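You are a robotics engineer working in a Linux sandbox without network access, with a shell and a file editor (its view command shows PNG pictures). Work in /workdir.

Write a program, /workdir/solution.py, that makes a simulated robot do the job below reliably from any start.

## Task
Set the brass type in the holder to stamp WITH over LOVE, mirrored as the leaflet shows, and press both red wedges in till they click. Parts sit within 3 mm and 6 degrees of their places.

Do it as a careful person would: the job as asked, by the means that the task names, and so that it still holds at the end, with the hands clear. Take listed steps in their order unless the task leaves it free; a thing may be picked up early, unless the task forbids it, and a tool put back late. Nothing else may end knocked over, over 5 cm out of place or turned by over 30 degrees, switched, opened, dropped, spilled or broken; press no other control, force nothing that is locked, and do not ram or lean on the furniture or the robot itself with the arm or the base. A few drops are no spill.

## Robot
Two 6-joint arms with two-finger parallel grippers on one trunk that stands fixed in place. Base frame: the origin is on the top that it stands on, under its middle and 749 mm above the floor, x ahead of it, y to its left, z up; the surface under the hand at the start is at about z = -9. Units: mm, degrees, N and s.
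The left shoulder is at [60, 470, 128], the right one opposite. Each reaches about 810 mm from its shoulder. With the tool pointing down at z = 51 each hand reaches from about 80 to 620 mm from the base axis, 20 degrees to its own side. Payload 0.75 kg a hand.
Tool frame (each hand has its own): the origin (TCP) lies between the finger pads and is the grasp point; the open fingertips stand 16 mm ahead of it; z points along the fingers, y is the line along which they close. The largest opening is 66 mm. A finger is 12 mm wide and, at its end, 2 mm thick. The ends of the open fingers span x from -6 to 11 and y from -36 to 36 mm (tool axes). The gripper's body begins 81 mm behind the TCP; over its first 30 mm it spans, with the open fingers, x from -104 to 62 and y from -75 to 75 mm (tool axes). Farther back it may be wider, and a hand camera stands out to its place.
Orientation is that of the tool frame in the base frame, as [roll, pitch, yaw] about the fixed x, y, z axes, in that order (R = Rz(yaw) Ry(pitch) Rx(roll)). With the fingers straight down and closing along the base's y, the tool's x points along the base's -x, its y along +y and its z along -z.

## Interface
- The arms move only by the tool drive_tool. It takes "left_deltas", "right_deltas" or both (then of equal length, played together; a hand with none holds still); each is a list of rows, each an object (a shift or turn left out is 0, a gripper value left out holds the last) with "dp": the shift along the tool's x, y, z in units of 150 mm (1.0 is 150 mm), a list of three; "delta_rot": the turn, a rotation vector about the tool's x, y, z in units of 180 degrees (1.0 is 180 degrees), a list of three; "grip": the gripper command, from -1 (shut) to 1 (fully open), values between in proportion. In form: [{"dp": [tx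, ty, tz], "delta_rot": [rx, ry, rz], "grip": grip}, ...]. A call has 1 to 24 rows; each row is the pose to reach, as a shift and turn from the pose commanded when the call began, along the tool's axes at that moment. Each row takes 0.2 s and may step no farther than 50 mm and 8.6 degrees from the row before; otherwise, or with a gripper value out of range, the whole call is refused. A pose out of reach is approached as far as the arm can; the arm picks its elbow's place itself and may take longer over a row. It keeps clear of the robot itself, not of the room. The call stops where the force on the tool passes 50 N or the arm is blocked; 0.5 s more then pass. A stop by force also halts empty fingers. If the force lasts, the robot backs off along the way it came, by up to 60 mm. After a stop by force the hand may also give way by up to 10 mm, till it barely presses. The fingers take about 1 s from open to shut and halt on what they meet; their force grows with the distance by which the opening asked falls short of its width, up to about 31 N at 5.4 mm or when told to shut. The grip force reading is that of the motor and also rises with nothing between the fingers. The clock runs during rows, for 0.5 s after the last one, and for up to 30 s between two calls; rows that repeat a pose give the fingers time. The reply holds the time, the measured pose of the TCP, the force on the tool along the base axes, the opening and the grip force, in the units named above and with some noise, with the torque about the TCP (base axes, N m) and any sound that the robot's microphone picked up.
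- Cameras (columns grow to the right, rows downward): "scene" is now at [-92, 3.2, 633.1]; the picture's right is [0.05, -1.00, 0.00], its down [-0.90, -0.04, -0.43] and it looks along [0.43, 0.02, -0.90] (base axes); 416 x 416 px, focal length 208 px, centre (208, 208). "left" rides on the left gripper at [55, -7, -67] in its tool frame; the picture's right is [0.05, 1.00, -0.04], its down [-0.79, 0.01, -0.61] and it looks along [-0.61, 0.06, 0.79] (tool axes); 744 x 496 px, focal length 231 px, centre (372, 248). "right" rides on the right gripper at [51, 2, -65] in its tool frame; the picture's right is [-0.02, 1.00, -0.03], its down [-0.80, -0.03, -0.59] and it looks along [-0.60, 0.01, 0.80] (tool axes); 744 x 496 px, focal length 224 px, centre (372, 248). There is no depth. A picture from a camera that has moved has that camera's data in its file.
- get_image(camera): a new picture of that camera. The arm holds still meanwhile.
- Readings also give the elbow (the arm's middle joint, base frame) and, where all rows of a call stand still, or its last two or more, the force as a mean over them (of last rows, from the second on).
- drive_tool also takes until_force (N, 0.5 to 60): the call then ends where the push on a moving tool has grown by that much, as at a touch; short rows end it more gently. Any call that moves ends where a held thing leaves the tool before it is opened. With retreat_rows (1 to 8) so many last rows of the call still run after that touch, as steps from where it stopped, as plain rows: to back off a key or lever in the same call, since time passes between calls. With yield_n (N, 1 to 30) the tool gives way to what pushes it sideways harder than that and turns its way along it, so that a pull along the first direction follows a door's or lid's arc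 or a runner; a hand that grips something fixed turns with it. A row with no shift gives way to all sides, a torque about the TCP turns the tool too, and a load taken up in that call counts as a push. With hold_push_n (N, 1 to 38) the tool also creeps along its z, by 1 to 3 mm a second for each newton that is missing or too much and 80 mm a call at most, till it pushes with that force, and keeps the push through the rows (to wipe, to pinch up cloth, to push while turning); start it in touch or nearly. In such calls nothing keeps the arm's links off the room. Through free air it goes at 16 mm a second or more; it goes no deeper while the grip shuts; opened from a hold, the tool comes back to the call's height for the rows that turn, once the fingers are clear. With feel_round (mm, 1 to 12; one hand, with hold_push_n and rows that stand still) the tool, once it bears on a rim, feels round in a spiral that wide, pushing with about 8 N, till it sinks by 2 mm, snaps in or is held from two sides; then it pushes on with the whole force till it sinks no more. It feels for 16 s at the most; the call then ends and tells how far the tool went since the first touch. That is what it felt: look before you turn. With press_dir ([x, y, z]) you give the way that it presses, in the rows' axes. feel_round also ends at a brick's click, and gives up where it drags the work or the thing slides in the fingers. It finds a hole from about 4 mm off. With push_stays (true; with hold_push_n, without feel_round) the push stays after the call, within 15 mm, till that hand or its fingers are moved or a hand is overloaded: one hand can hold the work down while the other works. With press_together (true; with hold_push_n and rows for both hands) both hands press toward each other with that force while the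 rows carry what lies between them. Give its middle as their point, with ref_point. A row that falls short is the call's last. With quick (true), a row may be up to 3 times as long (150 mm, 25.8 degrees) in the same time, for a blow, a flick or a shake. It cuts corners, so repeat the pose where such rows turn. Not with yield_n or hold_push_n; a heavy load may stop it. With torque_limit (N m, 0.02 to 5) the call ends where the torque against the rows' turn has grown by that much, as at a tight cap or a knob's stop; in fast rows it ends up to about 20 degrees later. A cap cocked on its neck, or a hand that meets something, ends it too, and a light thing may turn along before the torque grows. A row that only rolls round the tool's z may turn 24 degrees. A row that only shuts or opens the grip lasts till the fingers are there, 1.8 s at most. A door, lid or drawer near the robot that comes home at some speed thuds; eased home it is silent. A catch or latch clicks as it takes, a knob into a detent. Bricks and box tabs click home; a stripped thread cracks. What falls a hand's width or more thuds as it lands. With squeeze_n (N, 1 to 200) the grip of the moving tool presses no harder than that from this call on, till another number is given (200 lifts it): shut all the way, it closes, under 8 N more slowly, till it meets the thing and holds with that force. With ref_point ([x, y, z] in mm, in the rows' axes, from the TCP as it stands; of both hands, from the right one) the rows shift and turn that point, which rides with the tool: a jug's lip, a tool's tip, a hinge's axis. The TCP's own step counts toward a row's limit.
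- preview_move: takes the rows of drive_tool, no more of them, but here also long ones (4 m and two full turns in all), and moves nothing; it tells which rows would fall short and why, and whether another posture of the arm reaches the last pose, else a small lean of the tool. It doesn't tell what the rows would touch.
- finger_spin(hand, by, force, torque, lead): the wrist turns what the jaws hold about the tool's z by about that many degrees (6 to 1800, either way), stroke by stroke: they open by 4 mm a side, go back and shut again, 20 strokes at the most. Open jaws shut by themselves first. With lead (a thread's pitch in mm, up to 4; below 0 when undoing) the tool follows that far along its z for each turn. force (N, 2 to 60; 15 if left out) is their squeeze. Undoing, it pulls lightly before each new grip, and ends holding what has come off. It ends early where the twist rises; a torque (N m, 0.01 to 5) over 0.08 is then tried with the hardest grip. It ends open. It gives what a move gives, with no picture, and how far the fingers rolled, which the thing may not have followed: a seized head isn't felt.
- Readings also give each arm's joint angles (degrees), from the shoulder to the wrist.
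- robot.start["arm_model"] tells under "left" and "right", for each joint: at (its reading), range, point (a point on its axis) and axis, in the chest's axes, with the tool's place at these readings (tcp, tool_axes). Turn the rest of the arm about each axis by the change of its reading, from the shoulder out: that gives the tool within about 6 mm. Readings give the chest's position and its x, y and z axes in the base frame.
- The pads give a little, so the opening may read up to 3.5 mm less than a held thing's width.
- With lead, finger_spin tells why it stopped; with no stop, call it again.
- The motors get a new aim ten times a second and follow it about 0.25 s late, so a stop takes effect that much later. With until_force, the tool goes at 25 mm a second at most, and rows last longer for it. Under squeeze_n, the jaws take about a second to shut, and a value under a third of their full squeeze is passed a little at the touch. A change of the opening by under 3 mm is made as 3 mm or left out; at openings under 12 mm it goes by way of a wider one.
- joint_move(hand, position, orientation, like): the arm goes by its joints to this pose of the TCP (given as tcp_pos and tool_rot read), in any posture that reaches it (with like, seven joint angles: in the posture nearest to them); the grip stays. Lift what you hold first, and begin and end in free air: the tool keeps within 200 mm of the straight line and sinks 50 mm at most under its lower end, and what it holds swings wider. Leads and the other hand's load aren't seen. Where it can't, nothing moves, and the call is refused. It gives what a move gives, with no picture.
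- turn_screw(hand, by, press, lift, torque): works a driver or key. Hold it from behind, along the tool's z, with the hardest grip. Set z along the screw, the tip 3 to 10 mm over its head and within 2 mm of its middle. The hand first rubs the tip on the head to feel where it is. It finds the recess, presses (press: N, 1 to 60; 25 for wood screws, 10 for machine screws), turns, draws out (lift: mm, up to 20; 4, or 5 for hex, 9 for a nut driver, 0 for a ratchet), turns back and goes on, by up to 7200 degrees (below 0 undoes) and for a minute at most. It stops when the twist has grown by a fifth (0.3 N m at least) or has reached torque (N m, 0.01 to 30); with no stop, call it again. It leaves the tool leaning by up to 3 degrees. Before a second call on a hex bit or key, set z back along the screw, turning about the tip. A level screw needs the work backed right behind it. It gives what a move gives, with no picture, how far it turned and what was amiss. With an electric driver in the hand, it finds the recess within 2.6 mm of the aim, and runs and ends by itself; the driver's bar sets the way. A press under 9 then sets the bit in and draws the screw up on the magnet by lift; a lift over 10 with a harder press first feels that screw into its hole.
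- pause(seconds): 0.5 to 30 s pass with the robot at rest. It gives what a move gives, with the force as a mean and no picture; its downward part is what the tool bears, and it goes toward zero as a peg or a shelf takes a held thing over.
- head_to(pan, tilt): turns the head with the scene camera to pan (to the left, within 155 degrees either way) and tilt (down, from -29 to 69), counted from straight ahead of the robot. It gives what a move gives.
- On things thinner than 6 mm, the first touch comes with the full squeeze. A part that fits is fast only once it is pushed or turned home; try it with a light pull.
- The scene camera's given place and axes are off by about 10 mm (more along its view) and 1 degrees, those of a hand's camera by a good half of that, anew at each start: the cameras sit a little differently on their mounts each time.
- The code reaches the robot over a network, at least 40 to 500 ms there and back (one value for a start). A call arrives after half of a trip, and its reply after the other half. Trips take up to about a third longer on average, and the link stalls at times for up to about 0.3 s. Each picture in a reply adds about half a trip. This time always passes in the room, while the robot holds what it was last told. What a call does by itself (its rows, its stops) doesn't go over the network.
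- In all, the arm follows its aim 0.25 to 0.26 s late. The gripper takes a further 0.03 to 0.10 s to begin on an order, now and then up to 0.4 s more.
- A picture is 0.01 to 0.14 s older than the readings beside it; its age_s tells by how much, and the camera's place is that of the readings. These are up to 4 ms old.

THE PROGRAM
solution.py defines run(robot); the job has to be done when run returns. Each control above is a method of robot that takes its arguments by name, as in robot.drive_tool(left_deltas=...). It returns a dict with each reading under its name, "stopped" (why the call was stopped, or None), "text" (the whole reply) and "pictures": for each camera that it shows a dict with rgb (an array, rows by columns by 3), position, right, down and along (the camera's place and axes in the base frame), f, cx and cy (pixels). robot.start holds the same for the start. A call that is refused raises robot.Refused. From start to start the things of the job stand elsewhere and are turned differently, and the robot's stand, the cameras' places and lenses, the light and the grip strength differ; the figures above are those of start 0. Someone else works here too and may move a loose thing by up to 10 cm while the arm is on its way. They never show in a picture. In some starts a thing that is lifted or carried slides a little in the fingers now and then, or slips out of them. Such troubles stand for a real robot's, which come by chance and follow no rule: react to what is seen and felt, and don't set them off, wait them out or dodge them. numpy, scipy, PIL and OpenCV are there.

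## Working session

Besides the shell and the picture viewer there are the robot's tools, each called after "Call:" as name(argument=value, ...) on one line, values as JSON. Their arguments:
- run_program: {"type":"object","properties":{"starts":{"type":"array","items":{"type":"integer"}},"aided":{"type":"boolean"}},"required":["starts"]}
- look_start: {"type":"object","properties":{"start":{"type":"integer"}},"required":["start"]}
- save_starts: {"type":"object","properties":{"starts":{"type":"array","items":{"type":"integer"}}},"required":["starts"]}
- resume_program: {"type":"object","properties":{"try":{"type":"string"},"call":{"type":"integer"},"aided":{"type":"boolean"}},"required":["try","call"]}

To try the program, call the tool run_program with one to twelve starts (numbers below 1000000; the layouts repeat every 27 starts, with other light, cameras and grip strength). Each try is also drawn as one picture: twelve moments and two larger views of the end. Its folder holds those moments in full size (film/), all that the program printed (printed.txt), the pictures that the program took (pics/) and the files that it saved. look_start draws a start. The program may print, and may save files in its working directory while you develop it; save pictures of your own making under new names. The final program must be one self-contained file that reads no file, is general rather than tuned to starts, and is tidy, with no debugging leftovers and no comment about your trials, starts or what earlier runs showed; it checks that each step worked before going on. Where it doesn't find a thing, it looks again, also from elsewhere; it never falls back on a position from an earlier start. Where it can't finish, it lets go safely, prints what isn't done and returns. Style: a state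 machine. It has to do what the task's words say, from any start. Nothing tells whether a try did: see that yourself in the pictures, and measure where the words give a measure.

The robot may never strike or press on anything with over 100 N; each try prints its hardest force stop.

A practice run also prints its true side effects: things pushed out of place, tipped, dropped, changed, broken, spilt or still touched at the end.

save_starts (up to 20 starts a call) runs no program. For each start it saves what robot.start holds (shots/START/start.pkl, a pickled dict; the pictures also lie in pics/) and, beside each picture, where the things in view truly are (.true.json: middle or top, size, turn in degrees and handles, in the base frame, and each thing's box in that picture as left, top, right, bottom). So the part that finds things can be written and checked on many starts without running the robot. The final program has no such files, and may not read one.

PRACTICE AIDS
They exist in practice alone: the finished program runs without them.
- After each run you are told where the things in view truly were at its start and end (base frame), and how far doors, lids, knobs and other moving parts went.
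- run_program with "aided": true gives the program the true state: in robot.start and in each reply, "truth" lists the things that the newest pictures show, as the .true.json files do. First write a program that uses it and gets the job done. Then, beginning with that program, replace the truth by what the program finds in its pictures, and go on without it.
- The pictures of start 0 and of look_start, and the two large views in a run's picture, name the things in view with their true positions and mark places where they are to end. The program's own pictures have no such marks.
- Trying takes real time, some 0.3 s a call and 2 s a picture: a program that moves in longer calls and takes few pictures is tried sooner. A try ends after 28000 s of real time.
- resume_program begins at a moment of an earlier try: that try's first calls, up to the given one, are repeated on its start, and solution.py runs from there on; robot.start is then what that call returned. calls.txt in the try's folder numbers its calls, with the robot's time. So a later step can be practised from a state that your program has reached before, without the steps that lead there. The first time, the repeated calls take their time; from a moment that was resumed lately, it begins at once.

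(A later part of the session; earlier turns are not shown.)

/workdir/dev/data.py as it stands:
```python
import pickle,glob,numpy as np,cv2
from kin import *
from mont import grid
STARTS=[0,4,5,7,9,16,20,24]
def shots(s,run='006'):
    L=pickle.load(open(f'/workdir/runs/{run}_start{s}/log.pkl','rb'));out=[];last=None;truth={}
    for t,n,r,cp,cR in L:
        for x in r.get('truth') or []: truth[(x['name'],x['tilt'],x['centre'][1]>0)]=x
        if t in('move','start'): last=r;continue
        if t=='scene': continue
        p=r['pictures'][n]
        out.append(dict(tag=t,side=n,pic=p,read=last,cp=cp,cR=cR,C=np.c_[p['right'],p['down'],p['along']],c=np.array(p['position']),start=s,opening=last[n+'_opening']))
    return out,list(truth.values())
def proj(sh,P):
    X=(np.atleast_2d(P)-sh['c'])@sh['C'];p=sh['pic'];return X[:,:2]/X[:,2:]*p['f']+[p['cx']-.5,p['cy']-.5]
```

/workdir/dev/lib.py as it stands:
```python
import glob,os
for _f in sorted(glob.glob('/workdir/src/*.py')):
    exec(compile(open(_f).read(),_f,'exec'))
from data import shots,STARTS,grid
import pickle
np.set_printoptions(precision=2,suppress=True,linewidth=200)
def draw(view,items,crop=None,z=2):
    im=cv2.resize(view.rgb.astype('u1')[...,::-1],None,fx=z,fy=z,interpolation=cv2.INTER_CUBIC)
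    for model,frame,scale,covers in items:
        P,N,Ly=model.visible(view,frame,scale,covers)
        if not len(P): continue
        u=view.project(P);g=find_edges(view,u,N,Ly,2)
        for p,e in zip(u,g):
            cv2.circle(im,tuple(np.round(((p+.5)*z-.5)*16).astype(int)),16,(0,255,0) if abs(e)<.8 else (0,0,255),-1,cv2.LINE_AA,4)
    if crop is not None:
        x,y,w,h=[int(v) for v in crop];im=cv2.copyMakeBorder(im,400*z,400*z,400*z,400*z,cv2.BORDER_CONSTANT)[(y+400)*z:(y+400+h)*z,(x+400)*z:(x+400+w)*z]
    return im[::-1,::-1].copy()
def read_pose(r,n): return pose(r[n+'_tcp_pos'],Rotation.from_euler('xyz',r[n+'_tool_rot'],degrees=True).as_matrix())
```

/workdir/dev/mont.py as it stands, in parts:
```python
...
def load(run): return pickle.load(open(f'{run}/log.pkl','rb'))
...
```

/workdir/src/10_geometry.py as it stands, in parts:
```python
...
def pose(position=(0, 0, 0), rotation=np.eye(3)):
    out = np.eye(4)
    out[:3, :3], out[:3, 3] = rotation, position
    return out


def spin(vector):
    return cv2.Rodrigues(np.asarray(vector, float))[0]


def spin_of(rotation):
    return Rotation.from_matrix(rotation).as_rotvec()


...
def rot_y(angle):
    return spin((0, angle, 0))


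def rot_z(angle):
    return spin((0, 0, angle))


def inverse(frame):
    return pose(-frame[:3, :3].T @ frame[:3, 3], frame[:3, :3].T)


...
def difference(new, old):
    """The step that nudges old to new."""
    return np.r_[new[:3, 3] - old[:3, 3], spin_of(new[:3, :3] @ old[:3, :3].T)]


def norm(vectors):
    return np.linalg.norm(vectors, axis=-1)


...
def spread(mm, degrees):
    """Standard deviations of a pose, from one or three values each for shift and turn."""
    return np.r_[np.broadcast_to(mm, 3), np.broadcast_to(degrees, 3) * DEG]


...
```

```bash
cd /workdir/src; cat > 15_kinematics.py <<'E'

# ------------------------------------------------------------------------------ arm geometry

SHOULDERS = {"left": np.array([60.0, 470.0, 128.0]), "right": np.array([60.0, -470.0, 128.0])}
UPPER_ARM, ELBOW_CRANK, FOREARM, HAND_LENGTH = 305.85, 11.227 * DEG, 300.0, 199.7
JOINT_LIMITS = np.array([(-175, 175), (-104, 70), (2, 178), (-175, 175), (-105, 126), (-175, 175)]) * DEG


def linkage(side, joints):
    """The tool's pose, and a point on each joint's axis with that axis."""
    shoulder = SHOULDERS[side]
    waist = rot_z(joints[0])
    elbow = shoulder + waist @ rot_y(joints[1] + ELBOW_CRANK)[:, 2] * UPPER_ARM
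    forearm = waist @ rot_y(joints[1] + joints[2]) @ rot_z(joints[3])
    wrist = elbow + forearm[:, 2] * FOREARM
    hand = forearm @ rot_y(joints[4]) @ rot_z(joints[5])
    points = np.array([shoulder, shoulder, elbow, wrist, wrist, wrist])
    axes = np.array([UP, waist[:, 1], waist[:, 1], forearm[:, 2], forearm[:, 1], hand[:, 2]])
    return pose(wrist + hand[:, 2] * HAND_LENGTH, hand), points, axes


def jacobian(side, joints):
    tool, points, axes = linkage(side, joints)
    return np.r_[np.cross(axes, tool[:3, 3] - points).T, axes.T]


def joints_for(side, tool):
    """Joint angles for a tool pose, elbow up. Out of reach, the arm is stretched toward it."""
    wrist = tool[:3, 3] - tool[:3, 2] * HAND_LENGTH - SHOULDERS[side]
    waist = np.arctan2(wrist[1], wrist[0])
    bend = np.arccos(np.clip((wrist @ wrist - UPPER_ARM ** 2 - FOREARM ** 2) / (2 * UPPER_ARM * FOREARM), -1, 1))
    upper = (np.arctan2(norm(wrist[:2]), wrist[2])
             - np.arctan2(FOREARM * np.sin(bend), UPPER_ARM + FOREARM * np.cos(bend)))
    hand = (rot_z(waist) @ rot_y(upper + bend)).T @ tool[:3, :3]
    return np.array([waist, upper - ELBOW_CRANK, bend + ELBOW_CRANK, np.arctan2(hand[1, 2], hand[0, 2]),
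                     np.arccos(np.clip(hand[2, 2], -1, 1)), np.arctan2(hand[2, 1], -hand[2, 0])])


def joint_loads(side, joints):
    """Roughly the torque that the arm's weight puts on each joint, in N m."""
    tool, points, axes = linkage(side, joints)
    centres = [(points[1] + 2 * points[2]) / 3, (points[2] + points[3]) / 2, points[3] + 75 * tool[:3, 2]]
    loads = np.zeros(6)
    for centre, weight, bearers in zip(centres, (8.0, 7.0, 8.0), (2, 3, 6)):
        loads[:bearers] += np.sum(np.cross(centre - points, -weight * UP) * axes, 1)[:bearers] / 1000
    return loads

E
cd ../dev; cat > fit_kin.py <<'E'
from lib import *
from scipy.optimize import least_squares
MO=pickle.load(open('mounts.pkl','rb'));HF=pickle.load(open('hfit.pkl','rb'))
def q_of(x): return joints_for(x['side'],pose(x['c'],spin(spin_of(x['C'])))@MO[x['start'],x['side']][0])
SIG=np.r_[np.full(6,3*DEG),np.array([.1,.2,1,1])*DEG,[2,.5,2],np.full(3,.3*DEG)];NP=len(SIG)
def cam(x,p):
    q=q_of(x);tau=joint_loads(x['side'],q);q=q+p[:6];q[1:5]+=p[6:10]*tau[1:5]
    return linkage(x['side'],q)[0]@pose(p[10:13],spin(p[13:16]))@inverse(MO[x['start'],x['side']][1])
if __name__=='__main__':
  out={}
  for s in STARTS:
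    S,T=shots(s);H=list(zip([x for x in S if x['tag']=='holder'],[h for h in HF if h[0]==s]))
    def res(z):
        P={'left':z[5:5+NP],'right':z[5+NP:]};W=pose(z[:3],rot_z(z[3]));r=[]
        for x,(_,sc,fr) in H:
            r.append(difference(cam(x,P[x['side']])@pose(fr[:3,3]*z[4]/sc,fr[:3,:3]),W)/spread(.3,.15))
        return np.r_[np.concatenate(r),z[5:]/np.tile(SIG,2)]
    r=least_squares(res,np.r_[320,30,3,-90*DEG,1,np.zeros(2*NP)],x_scale='jac',loss='soft_l1',f_scale=3);z=r.x
    R=r.fun[:96].reshape(-1,6)*np.r_[[.3]*3,[.15]*3]
    tz=[t['foot_top_z'][0] for t in T if t['tilt']==90]
    print(s,z[:3],round(z[3]/DEG,1),'scale',round(z[4],3),H[0][1][1],'table',tz,'rms',R.std(0))
    for p in (z[5:5+NP],z[5+NP:]): print('    ',p[:6]/DEG,p[6:10]/DEG,p[10:13],p[13:]/DEG)
    out[s]=z
  pickle.dump(out,open('kin.pkl','wb'))
E
time python3 fit_kin.py
```

```text
0 [319.95  29.48   1.71] -88.7 scale 1.038 1.04 table [-9.0] rms [0.16 0.81 0.29 0.17 0.12 0.04]
     [-0.45  0.77 -0.71  1.5   1.25 -0.06] [-0.05  0.09 -0.39 -0.36] [ 3.21  0.33 -0.11] [ 0.23  0.23 -0.01]
     [ 1.15  1.66 -0.42 -3.2   0.56  3.59] [-0.1  -0.05 -0.85 -0.04] [ 2.93  0.15 -0.33] [-0.24  0.16  0.03]
4 [271.13  10.16   4.58] -86.4 scale 1.006 1.0 table [-8.0] rms [0.19 0.79 0.15 0.06 0.06 0.05]
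     [ 0.98 -0.64  0.05 -2.6   1.7   1.24] [0.04 0.02 0.25 0.12] [ 3.41 -0.08 -0.32] [0.06 0.21 0.01]
     [-0.1  -0.98  1.64  0.78 -0.36  0.9 ] [ 0.02 -0.12  0.1  -0.69] [3.09 0.15 1.68] [-0.1   0.12  0.01]
5 [286.94  27.55  10.79] -90.4 scale 1.065 1.08 table [-7.0] rms [0.16 0.65 0.24 0.16 0.14 0.06]
     [ 2.21 -0.91  0.08 -3.91  1.46  0.22] [ 0.02 -0.06 -0.06 -0.53] [ 2.94 -0.05 -0.51] [0.34 0.4  0.  ]
     [-1.81 -2.03  0.45  5.54 -0.98 -0.59] [ 0.08  0.04 -0.46 -0.62] [ 3.64  0.06 -0.62] [-0.21  0.2  -0.01]
7 [282.65   8.39   7.66] -95.9 scale 1.072 1.08 table [-5.0] rms [0.15 0.89 0.17 0.04 0.08 0.04]
     [-0.17  0.43 -0.58  0.68  1.53 -0.76] [-0.02  0.09  0.63 -0.41] [ 3.31  0.17 -0.99] [ 0.33  0.18 -0.01]
     [-0.03 -0.11  0.79  0.57  0.08 -1.48] [-0.01 -0.06 -0.5  -0.27] [3.22 0.02 0.21] [-0.2   0.23 -0.01]
9 [352.35  46.54   5.89] -94.6 scale 0.936 0.92 table [-7.0] rms [0.16 0.81 0.29 0.33 0.14 0.1 ]
     [ 0.93  0.59 -0.75 -1.71  0.54  1.47] [-0.05  0.13 -1.15 -0.16] [ 2.99 -0.2  -2.46] [0.08 0.17 0.02]
     [-0.43  0.06  0.61  0.79 -0.76 -3.15] [-0.04 -0.02 -0.49 -0.25] [ 3.38 -0.01  0.14] [-0.26  0.21 -0.03]
16 [285.83  67.4    5.93] -82.9 scale 1.026 1.04 table [-7.0] rms [0.29 1.19 0.19 0.32 0.25 0.08]
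     [ 0.05 -1.34  0.96 -1.05 -1.63 -0.14] [ 0.07  0.12 -0.01 -0.38] [1.84 0.05 0.12] [ 0.09  0.56 -0.  ]
     [ 1.8   1.68 -0.7  -3.59 -1.82 -5.32] [-0.08 -0.01 -1.76 -0.13] [ 2.31 -0.2  -1.92] [-0.1   0.04 -0.04]
20 [335.97 -14.13   2.39] -91.5 scale 1.047 1.04 table [-9.0] rms [0.16 0.53 0.14 0.05 0.1  0.04]
     [ 0.53 -0.19 -0.01 -2.27 -0.3  -1.66] [ 0.    0.05  0.19 -0.12] [ 3.3   0.07 -0.04] [ 0.14  0.08 -0.02]
     [-0.28 -0.05  0.46 -0.64  0.97 -0.58] [ 0.01 -0.06 -0.23 -0.23] [ 3.45 -0.   -0.39] [ 0.05 -0.05 -0.01]
24 [288.2   65.57   5.89] -88.7 scale 1.031 1.04 table [-3.0] rms [0.3  0.52 0.2  0.08 0.08 0.05]
     [-0.75  1.32 -0.57  1.5  -1.35 -1.49] [-0.09  0.12 -0.55  0.13] [ 3.02 -0.14  1.03] [ 0.22  0.4  -0.01]
     [ 0.05  2.12 -1.43 -2.48  1.65 -0.9 ] [-0.11  0.02 -1.47 -0.17] [2.56 0.29 2.88] [-0.11  0.3  -0.01]
real	0m26.725s
user	0m26.786s
sys	0m0.124s
```

```bash
cd /workdir && ls -la . src dev runs && wc -l src/*.py dev/*.py
```

```text
.:
total 44
drwxr-xr-x  9 agent agent 4096 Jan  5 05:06 .
drwxr-xr-x 22 root  root  4096 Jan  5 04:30 ..
drwxr-xr-x  2 agent agent 4096 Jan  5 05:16 dev
drwxr-xr-x  2 agent agent 4096 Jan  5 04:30 pics
drwxr-xr-x 13 agent agent 4096 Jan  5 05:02 runs
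drwxr-xr-x 42 agent agent 4096 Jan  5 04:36 shots
-rw-r--r--  1 agent agent 5759 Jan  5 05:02 solution.py
drwxr-xr-x  2 agent agent 4096 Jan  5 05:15 src
drwxr-xr-x  3 agent agent 4096 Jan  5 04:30 start0
drwxr-xr-x  2 agent agent 4096 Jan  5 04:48 v

dev:
total 116
drwxr-xr-x 2 agent agent  4096 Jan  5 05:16 .
drwxr-xr-x 9 agent agent  4096 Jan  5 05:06 ..
-rw-r--r-- 1 agent agent  2067 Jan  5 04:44 base0.py
-rw-r--r-- 1 agent agent   772 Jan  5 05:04 data.py
-rw-r--r-- 1 agent agent  2561 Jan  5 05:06 fit_fingers.py
-rw-r--r-- 1 agent agent  2432 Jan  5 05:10 fit_holder.py
-rw-r--r-- 1 agent agent   613 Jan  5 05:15 fit_holder2.py
-rw-r--r-- 1 agent agent  1424 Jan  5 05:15 fit_kin.py
-rw-r--r-- 1 agent agent 21742 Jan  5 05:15 hfit.pkl
-rw-r--r-- 1 agent agent 21742 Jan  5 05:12 hinit.pkl
-rw-r--r-- 1 agent agent  2770 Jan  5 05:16 kin.pkl
-rw-r--r-- 1 agent agent  1058 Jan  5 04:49 kin.py
-rw-r--r-- 1 agent agent  1024 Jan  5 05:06 lib.py
-rw-r--r-- 1 agent agent   418 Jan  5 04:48 mont.py
-rw-r--r-- 1 agent agent  5381 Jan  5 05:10 mounts.pkl
-rw-r--r-- 1 agent agent   888 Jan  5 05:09 mounts.py
-rw-r--r-- 1 agent agent  1585 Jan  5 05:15 refine.py
-rw-r--r-- 1 agent agent   956 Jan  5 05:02 scene0.py

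runs:
total 52
drwxr-xr-x 13 agent agent 4096 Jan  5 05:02 .
drwxr-xr-x  9 agent agent 4096 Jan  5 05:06 ..
drwxr-xr-x  3 agent agent 4096 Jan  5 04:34 002_start1
drwxr-xr-x  4 agent agent 4096 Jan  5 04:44 004_start0
drwxr-xr-x  4 agent agent 4096 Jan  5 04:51 005_start0
drwxr-xr-x  4 agent agent 4096 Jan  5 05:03 006_start0
drwxr-xr-x  4 agent agent 4096 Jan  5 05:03 006_start16
drwxr-xr-x  4 agent agent 4096 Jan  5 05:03 006_start20
drwxr-xr-x  4 agent agent 4096 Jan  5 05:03 006_start24
drwxr-xr-x  4 agent agent 4096 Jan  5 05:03 006_start4
drwxr-xr-x  4 agent agent 4096 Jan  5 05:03 006_start5
drwxr-xr-x  4 agent agent 4096 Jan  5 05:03 006_start7
drwxr-xr-x  4 agent agent 4096 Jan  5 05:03 006_start9

src:
total 36
drwxr-xr-x 2 agent agent 4096 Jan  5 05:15 .
drwxr-xr-x 9 agent agent 4096 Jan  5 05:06 ..
-rw-r--r-- 1 agent agent  528 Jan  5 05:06 00_head.py
-rw-r--r-- 1 agent agent 3120 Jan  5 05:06 10_geometry.py
-rw-r--r-- 1 agent agent 2419 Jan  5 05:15 15_kinematics.py
-rw-r--r-- 1 agent agent 9286 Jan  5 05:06 20_tracking.py
-rw-r--r-- 1 agent agent 1118 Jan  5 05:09 30_models.py
   15 src/00_head.py
  106 src/10_geometry.py
   47 src/15_kinematics.py
  185 src/20_tracking.py
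   28 src/30_models.py
   39 dev/base0.py
   15 dev/data.py
   50 dev/fit_fingers.py
   40 dev/fit_holder.py
   10 dev/fit_holder2.py
   24 dev/fit_kin.py
   19 dev/kin.py
   18 dev/lib.py
    7 dev/mont.py
   16 dev/mounts.py
   26 dev/refine.py
   17 dev/scene0.py
  662 total
```

```bash
cd /workdir && cat src/00_head.py src/10_geometry.py src/15_kinematics.py
```

```text
"""Sets the brass type WITH over LOVE in the holder and locks both lines with their wedges.

Lengths are in mm and poses are 4 x 4 matrices. The arms' readings are too rough for this job,
so every grasp and every insertion is steered by the hand's camera, which sees the fingers,
the part and the holder in one picture.
"""
import itertools
from dataclasses import dataclass, field
from functools import lru_cache

import cv2
import numpy as np
from scipy.spatial import ConvexHull
from scipy.spatial.transform import Rotation


# ------------------------------------------------------------------------------- geometry

DEG = np.pi / 180
UP = np.array([0.0, 0.0, 1.0])


def pose(position=(0, 0, 0), rotation=np.eye(3)):
    out = np.eye(4)
    out[:3, :3], out[:3, 3] = rotation, position
    return out


def spin(vector):
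    return cv2.Rodrigues(np.asarray(vector, float))[0]


def spin_of(rotation):
    return Rotation.from_matrix(rotation).as_rotvec()


def rot_x(angle):
    return spin((angle, 0, 0))


def rot_y(angle):
    return spin((0, angle, 0))


def rot_z(angle):
    return spin((0, 0, angle))


def inverse(frame):
    return pose(-frame[:3, :3].T @ frame[:3, 3], frame[:3, :3].T)


def apply(frame, points):
    return np.asarray(points) @ frame[:3, :3].T + frame[:3, 3]


def shifted(frame, shift):
    return pose(frame[:3, 3] + shift, frame[:3, :3])


def nudged(frame, step):
    """The frame shifted by step[:3] and turned about its origin by step[3:], in outer axes."""
    return pose(frame[:3, 3] + step[:3], spin(step[3:6]) @ frame[:3, :3])


def difference(new, old):
    """The step that nudges old to new."""
    return np.r_[new[:3, 3] - old[:3, 3], spin_of(new[:3, :3] @ old[:3, :3].T)]


def norm(vectors):
    return np.linalg.norm(vectors, axis=-1)


def unit(vectors):
    return vectors / np.maximum(norm(vectors), 1e-9)[..., None]


def yaw_of(frame, axis=0):
    return np.arctan2(frame[1, axis], frame[0, axis])


def spread(mm, degrees):
    """Standard deviations of a pose, from one or three values each for shift and turn."""
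    return np.r_[np.broadcast_to(mm, 3), np.broadcast_to(degrees, 3) * DEG]


def box(xs, ys, zs):
    return np.array(list(itertools.product(xs, ys, zs)), float)


class Solid:
    """A convex body: its corners, and its planes with normals . x + offsets <= 0 inside."""

    def __init__(self, corners, planes=None):
        self.corners = np.asarray(corners, float)
        if planes is None:
            planes = np.unique(ConvexHull(self.corners).equations.round(5), axis=0)
        self.normals, self.offsets = planes[:, :3], planes[:, 3]

    def at(self, frame, margin=0.0, scale=1.0):
        normals = self.normals @ frame[:3, :3].T
        offsets = self.offsets * scale - normals @ frame[:3, 3] - margin
        return Solid(apply(frame, self.corners * scale), np.c_[normals, offsets])

    def hides(self, points):
        """Which of the points this body covers, seen from the origin."""
        slope = points @ self.normals.T
        slope[np.abs(slope) < 1e-9] = 1e-9
        crossing = -self.offsets / slope
        enter = np.where(slope < 0, crossing, 0).max(1)
        leave = np.where(slope > 0, crossing, 1).min(1)
        return np.maximum(enter, 0) < np.minimum(leave, 1)

    def faces(self):
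        """The corners of each face, anticlockwise from outside."""
        for normal, offset in zip(self.normals, self.offsets):
            ring = self.corners[np.abs(self.corners @ normal + offset) < 0.01]
            spokes = ring - ring.mean(0)
            yield ring[np.argsort(np.arctan2(spokes @ np.cross(normal, spokes[0]), spokes @ spokes[0]))]


# ------------------------------------------------------------------------------ arm geometry

SHOULDERS = {"left": np.array([60.0, 470.0, 128.0]), "right": np.array([60.0, -470.0, 128.0])}
UPPER_ARM, ELBOW_CRANK, FOREARM, HAND_LENGTH = 305.85, 11.227 * DEG, 300.0, 199.7
JOINT_LIMITS = np.array([(-175, 175), (-104, 70), (2, 178), (-175, 175), (-105, 126), (-175, 175)]) * DEG


def linkage(side, joints):
    """The tool's pose, and a point on each joint's axis with that axis."""
    shoulder = SHOULDERS[side]
    waist = rot_z(joints[0])
    elbow = shoulder + waist @ rot_y(joints[1] + ELBOW_CRANK)[:, 2] * UPPER_ARM
    forearm = waist @ rot_y(joints[1] + joints[2]) @ rot_z(joints[3])
    wrist = elbow + forearm[:, 2] * FOREARM
    hand = forearm @ rot_y(joints[4]) @ rot_z(joints[5])
    points = np.array([shoulder, shoulder, elbow, wrist, wrist, wrist])
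    axes = np.array([UP, waist[:, 1], waist[:, 1], forearm[:, 2], forearm[:, 1], hand[:, 2]])
    return pose(wrist + hand[:, 2] * HAND_LENGTH, hand), points, axes


def jacobian(side, joints):
    tool, points, axes = linkage(side, joints)
    return np.r_[np.cross(axes, tool[:3, 3] - points).T, axes.T]


def joints_for(side, tool):
    """Joint angles for a tool pose, elbow up. Out of reach, the arm is stretched toward it."""
    wrist = tool[:3, 3] - tool[:3, 2] * HAND_LENGTH - SHOULDERS[side]
    waist = np.arctan2(wrist[1], wrist[0])
    bend = np.arccos(np.clip((wrist @ wrist - UPPER_ARM ** 2 - FOREARM ** 2) / (2 * UPPER_ARM * FOREARM), -1, 1))
    upper = (np.arctan2(norm(wrist[:2]), wrist[2])
             - np.arctan2(FOREARM * np.sin(bend), UPPER_ARM + FOREARM * np.cos(bend)))
    hand = (rot_z(waist) @ rot_y(upper + bend)).T @ tool[:3, :3]
    return np.array([waist, upper - ELBOW_CRANK, bend + ELBOW_CRANK, np.arctan2(hand[1, 2], hand[0, 2]),
                     np.arccos(np.clip(hand[2, 2], -1, 1)), np.arctan2(hand[2, 1], -hand[2, 0])])


def joint_loads(side, joints):
    """Roughly the torque that the arm's weight puts on each joint, in N m."""
    tool, points, axes = linkage(side, joints)
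    centres = [(points[1] + 2 * points[2]) / 3, (points[2] + points[3]) / 2, points[3] + 75 * tool[:3, 2]]
    loads = np.zeros(6)
    for centre, weight, bearers in zip(centres, (8.0, 7.0, 8.0), (2, 3, 6)):
        loads[:bearers] += np.sum(np.cross(centre - points, -weight * UP) * axes, 1)[:bearers] / 1000
    return loads
```

```bash
cd /workdir && cat src/20_tracking.py src/30_models.py
```

```text
# ------------------------------------------------------------------- fitting models to pictures

BRIGHT, DARK, RED, BRASS, METAL = range(5)
EDGE_CONTRAST = np.array([0.035, 0.05, 0.035, 0.03, 0.02])


class View:
    """One picture. Each of its layers is high on one kind of surface."""

    def __init__(self, picture):
        self.rgb = picture["rgb"].astype(np.float32)
        self.focal = picture["f"]
        self.centre = np.array([picture["cx"], picture["cy"]]) - 0.5
        self.size = np.array(self.rgb.shape[1::-1])
        axes = np.c_[picture["right"], picture["down"], picture["along"]]
        self.given = pose(picture["position"], spin(spin_of(axes)))
        self.pose = self.given
        self.covers = []
        red, green, blue = cv2.split(cv2.GaussianBlur(self.rgb, (0, 0), 0.6))
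        light = 0.4 * red + 0.5 * green + 0.1 * blue
        self.level = cv2.GaussianBlur(light, (0, 0), 2.0) + 25
        self.layers = [light, -light, red - 1.4 * green, 0.8 * (red - 1.5 * blue),
                       0.7 * red + 0.5 * blue - green]

    def project(self, points):
        """Pixels of points that are given in the camera's frame."""
        return points[..., :2] / np.maximum(points[..., 2:], 1.0) * self.focal + self.centre

    def rays(self, pixels):
        flat = (np.asarray(pixels, float) - self.centre) / self.focal
        return np.concatenate([flat, np.ones_like(flat[..., :1])], -1) @ self.pose[:3, :3].T

    def on_plane(self, pixels, height):
        rays = self.rays(pixels)
        return self.pose[:3, 3] + rays * (height - self.pose[2, 3]) / np.minimum(rays[..., 2:], -0.02)

    def shows(self, points, covers=()):
        """Which points, given in the camera's frame, are in the picture and not covered."""
        pixels = self.project(points)
        seen = (points[:, 2] > 15) & np.all((pixels > 3) & (pixels < self.size - 4), 1)
        for solid in (*self.covers, *covers):
            seen[seen] = ~solid.hides(points[seen])
        return seen


def sample(layer, pixels):
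    return cv2.remap(layer, pixels.astype(np.float32), None, cv2.INTER_CUBIC,
                     borderMode=cv2.BORDER_REPLICATE)


class Model:
    """Points along a thing's edges. Each borders on a face that is high in one layer of a view."""

    def __init__(self, solids=()):
        self.solids = list(solids)
        self.table = np.zeros((0, 13))

    def add_edge(self, start, end, normal, layer, spacing, other=(0, 0, 0), trim=0.5):
        """The face lies to the left of the edge. With the other face's normal, the edge counts
        only where it is part of the outline."""
        start, end = np.asarray(start, float), np.asarray(end, float)
        length, way = norm(end - start), unit(end - start)
        count = max(1, round((length - 2 * trim) / spacing))
        along = trim + (np.arange(count) + 0.5) / count * (length - 2 * trim)
        rest = np.tile(np.r_[way, normal, other, layer], (count, 1))
        self.table = np.r_[self.table, np.c_[start + along[:, None] * way, rest]]

    def add_ring(self, ring, normal, layer, spacing, trim=0.5):
        for start, end in zip(ring, np.roll(ring, -1, 0)):
            self.add_edge(start, end, normal, layer, spacing, trim=trim)

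    def add_outline(self, solid, layer, spacing, skip=None):
        for normal, ring in zip(solid.normals, solid.faces()):
            if skip is not None and normal @ skip > 0.99:
                continue
            for start, end in zip(ring, np.roll(ring, -1, 0)):
                away = np.abs(solid.normals @ (start + end) / 2 + solid.offsets)
                other = solid.normals[np.argmin(away + (solid.normals @ normal > 0.9999))]
                self.add_edge(start, end, normal, layer, spacing, other)

    def visible(self, view, frame, scale, covers=()):
        """The edge points in sight (camera frame), their normals in the picture and their layers."""
        turn = frame[:3, :3].T
        points = apply(frame, self.table[:, :3] * scale)
        sight = unit(points)
        seen = np.sum(self.table[:, 6:9] @ turn * sight, 1) < -0.05
        seen &= np.sum(self.table[:, 9:12] @ turn * sight, 1) >= -0.05
        own = [solid.at(frame, -0.05, scale) for solid in self.solids]
        seen[seen] = view.shows(points[seen], (*covers, *own))
        points = points[seen]
        way = unit(view.project(points + 0.1 * self.table[seen, 3:6] @ turn) - view.project(points))
        return points, np.c_[way[:, 1], -way[:, 0]], self.table[seen, 12].astype(int)


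def find_edges(view, pixels, normals, layers, reach):
    """How far along its normal each point's nearest clear edge lies; NaN where there is none."""
    steps = np.arange(-reach - 1.5, reach + 1.6, 0.5)
    lines = pixels[:, None] + steps[:, None] * normals[:, None]
    aside = 0.7 * normals[:, None, ::-1] * (1, -1)
    values = np.zeros(lines.shape[:2])
    for layer in np.unique(layers):
        rows = layers == layer
        values[rows] = sum(sample(view.layers[layer], lines[rows] + side * aside[rows])
                           for side in (-1, 1)) / 2
    slope = values[:, 2:] - values[:, :-2]
    before, peak, after = slope[:, :-2], slope[:, 1:-1], slope[:, 2:]
    strength = peak / sample(view.level, lines[:, 2:-2]) / EDGE_CONTRAST[layers, None]
    strength *= (peak >= before) & (peak > after) & (strength > 1)
    best = np.argmax(np.sqrt(np.abs(strength)) * np.exp(-(steps[2:-2] / reach) ** 2), 1)
    at = np.arange(len(best)), best
    bend = np.minimum(before[at] - 2 * peak[at] + after[at], -1e-6)
    return np.where(strength[at] > 0, steps[2 + best] + 0.25 * (before[at] - after[at]) / bend, np.nan)


def edge_slopes(view, points, normals, origin):
    """How the points move along their normals in the picture when the model is nudged."""
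    depth = points[:, 2:]
    shift = np.c_[normals, -np.sum(normals * points[:, :2], 1, keepdims=True) / depth] * view.focal / depth
    return np.c_[shift, np.cross(points - origin, shift)]


@dataclass
class Fit:
    """A model's pose in a camera's frame, with what the picture says for it."""
    frame: np.ndarray
    support: float = 0.0
    count: int = 0
    information: np.ndarray = field(default_factory=lambda: np.zeros((6, 6)))


def fit_model(view, model, frame, scale, doubt, reaches=(6, 4, 3, 2, 2), covers=(), prior=None):
    """Draws a model on to the edges of a picture. doubt is the covariance about the prior pose."""
    prior = frame if prior is None else prior
    stiffness = np.diag(np.r_[np.zeros(6), np.full(len(EDGE_CONTRAST), 1 / 0.2 ** 2)])
    stiffness[:6, :6] = np.linalg.inv(doubt)
    fit = Fit(frame)
    for reach in reaches:
        points, normals, layers = model.visible(view, frame, scale, covers)
        if len(points) < 12:
            return Fit(frame)
        gaps = find_edges(view, view.project(points), normals, layers, reach)
        found = ~np.isnan(gaps)
        if found.sum() < 8:
            return Fit(frame, count=len(points))
        bloom = np.eye(len(EDGE_CONTRAST))[layers]
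        slopes, gaps = np.c_[edge_slopes(view, points, normals, frame[:3, 3]), bloom][found], gaps[found]
        pull = stiffness[:, :6] @ difference(prior, frame)
        rest = gaps
        for width in (reach, reach / 2, reach / 3, reach / 4):
            weights = 1 / (1 + (rest / width) ** 2) / (0.3 * reach) ** 2
            normal_matrix = slopes.T @ (slopes * weights[:, None])
            step = np.linalg.solve(normal_matrix + stiffness, slopes.T @ (weights * gaps) + pull)
            rest = gaps - slopes @ step
        frame = nudged(frame, step)
        coupling = normal_matrix[:6, 6:]
        lost = coupling @ np.linalg.solve((normal_matrix + stiffness)[6:, 6:], coupling.T)
        fit = Fit(frame, np.exp(-rest ** 2).sum() / len(points), len(points), normal_matrix[:6, :6] - lost)
    return fit


def rough_poses(view, model, frame, scale, turns, shifts, count, covers=(), blur=2.0):
    """Of the model's poses under all these turns and shifts, those that lie best on edges."""
    gradients = {}
    results = []
    for turn in turns:
        turned = nudged(frame, np.r_[0, 0, 0, turn])
        points, normals, layers = model.visible(view, turned, scale, covers)
        score = np.zeros(len(shifts))
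        for layer in np.unique(layers):
            if layer not in gradients:
                smooth = cv2.GaussianBlur(view.layers[layer], (0, 0), blur)
                slope = np.dstack(np.gradient(smooth)[::-1]) * blur / view.level[..., None]
                gradients[layer] = slope / (norm(slope)[..., None] + 1.5 * EDGE_CONTRAST[layer])
            rows = np.flatnonzero(layers == layer)[::1 + len(points) // 150]
            pixels = view.project(points[rows] + shifts[:, None]).round().astype(int)
            pixels = np.clip(pixels, 0, view.size - 1)
            score += np.sum(gradients[layer][pixels[..., 1], pixels[..., 0]] * normals[rows], (1, 2))
        score /= np.ceil(max(len(points), 1) / (1 + len(points) // 150))
        for _ in range(count):
            best = np.argmax(score)
            results.append((score[best], shifted(turned, shifts[best])))
            score[norm(shifts - shifts[best]) < 6] = -np.inf
    return [found for _, found in sorted(results, key=lambda result: -result[0])[:count]]


# ------------------------------------------------------------------------- shapes of the things

FINGER_TIP = 16.0
FINGER_EDGE = np.array([(-19.4, 4.03, -24), (-4.93, -0.05, 16), (4.93, -0.05, 16),
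                        (4.93, 1.69, 16), (8.51, 9.77, -2)])
FINGER = [Solid(np.r_[FINGER_EDGE, [(-5, 2, 16), (-27, 5, -45), (22, 5, -45), (-27, 24, -45),
                                    (22, 24, -45), (15, 20, -22)]] * (1, side, 1)) for side in (1, -1)]


def finger_model(opening):
    model = Model()
    for side in (1, -1):
        corners = (FINGER_EDGE + (0, opening / 2, 0)) * (1, side, 1)
        for first in (0, 1, 3):
            model.add_edge(*corners[first:first + 2][::-side], (0.6, 0, -0.8), DARK, 1.0, trim=1.0)
    return model


def finger_solids(tool, opening, margin):
    return [solid.at(tool @ pose((0, side * opening / 2, 0)), margin)
            for side, solid in zip((1, -1), FINGER)]


def rectangle(x_from, x_to, y_from, y_to, height):
    return np.array([(x_from, y_from, height), (x_to, y_from, height),
                     (x_to, y_to, height), (x_from, y_to, height)], float)
```

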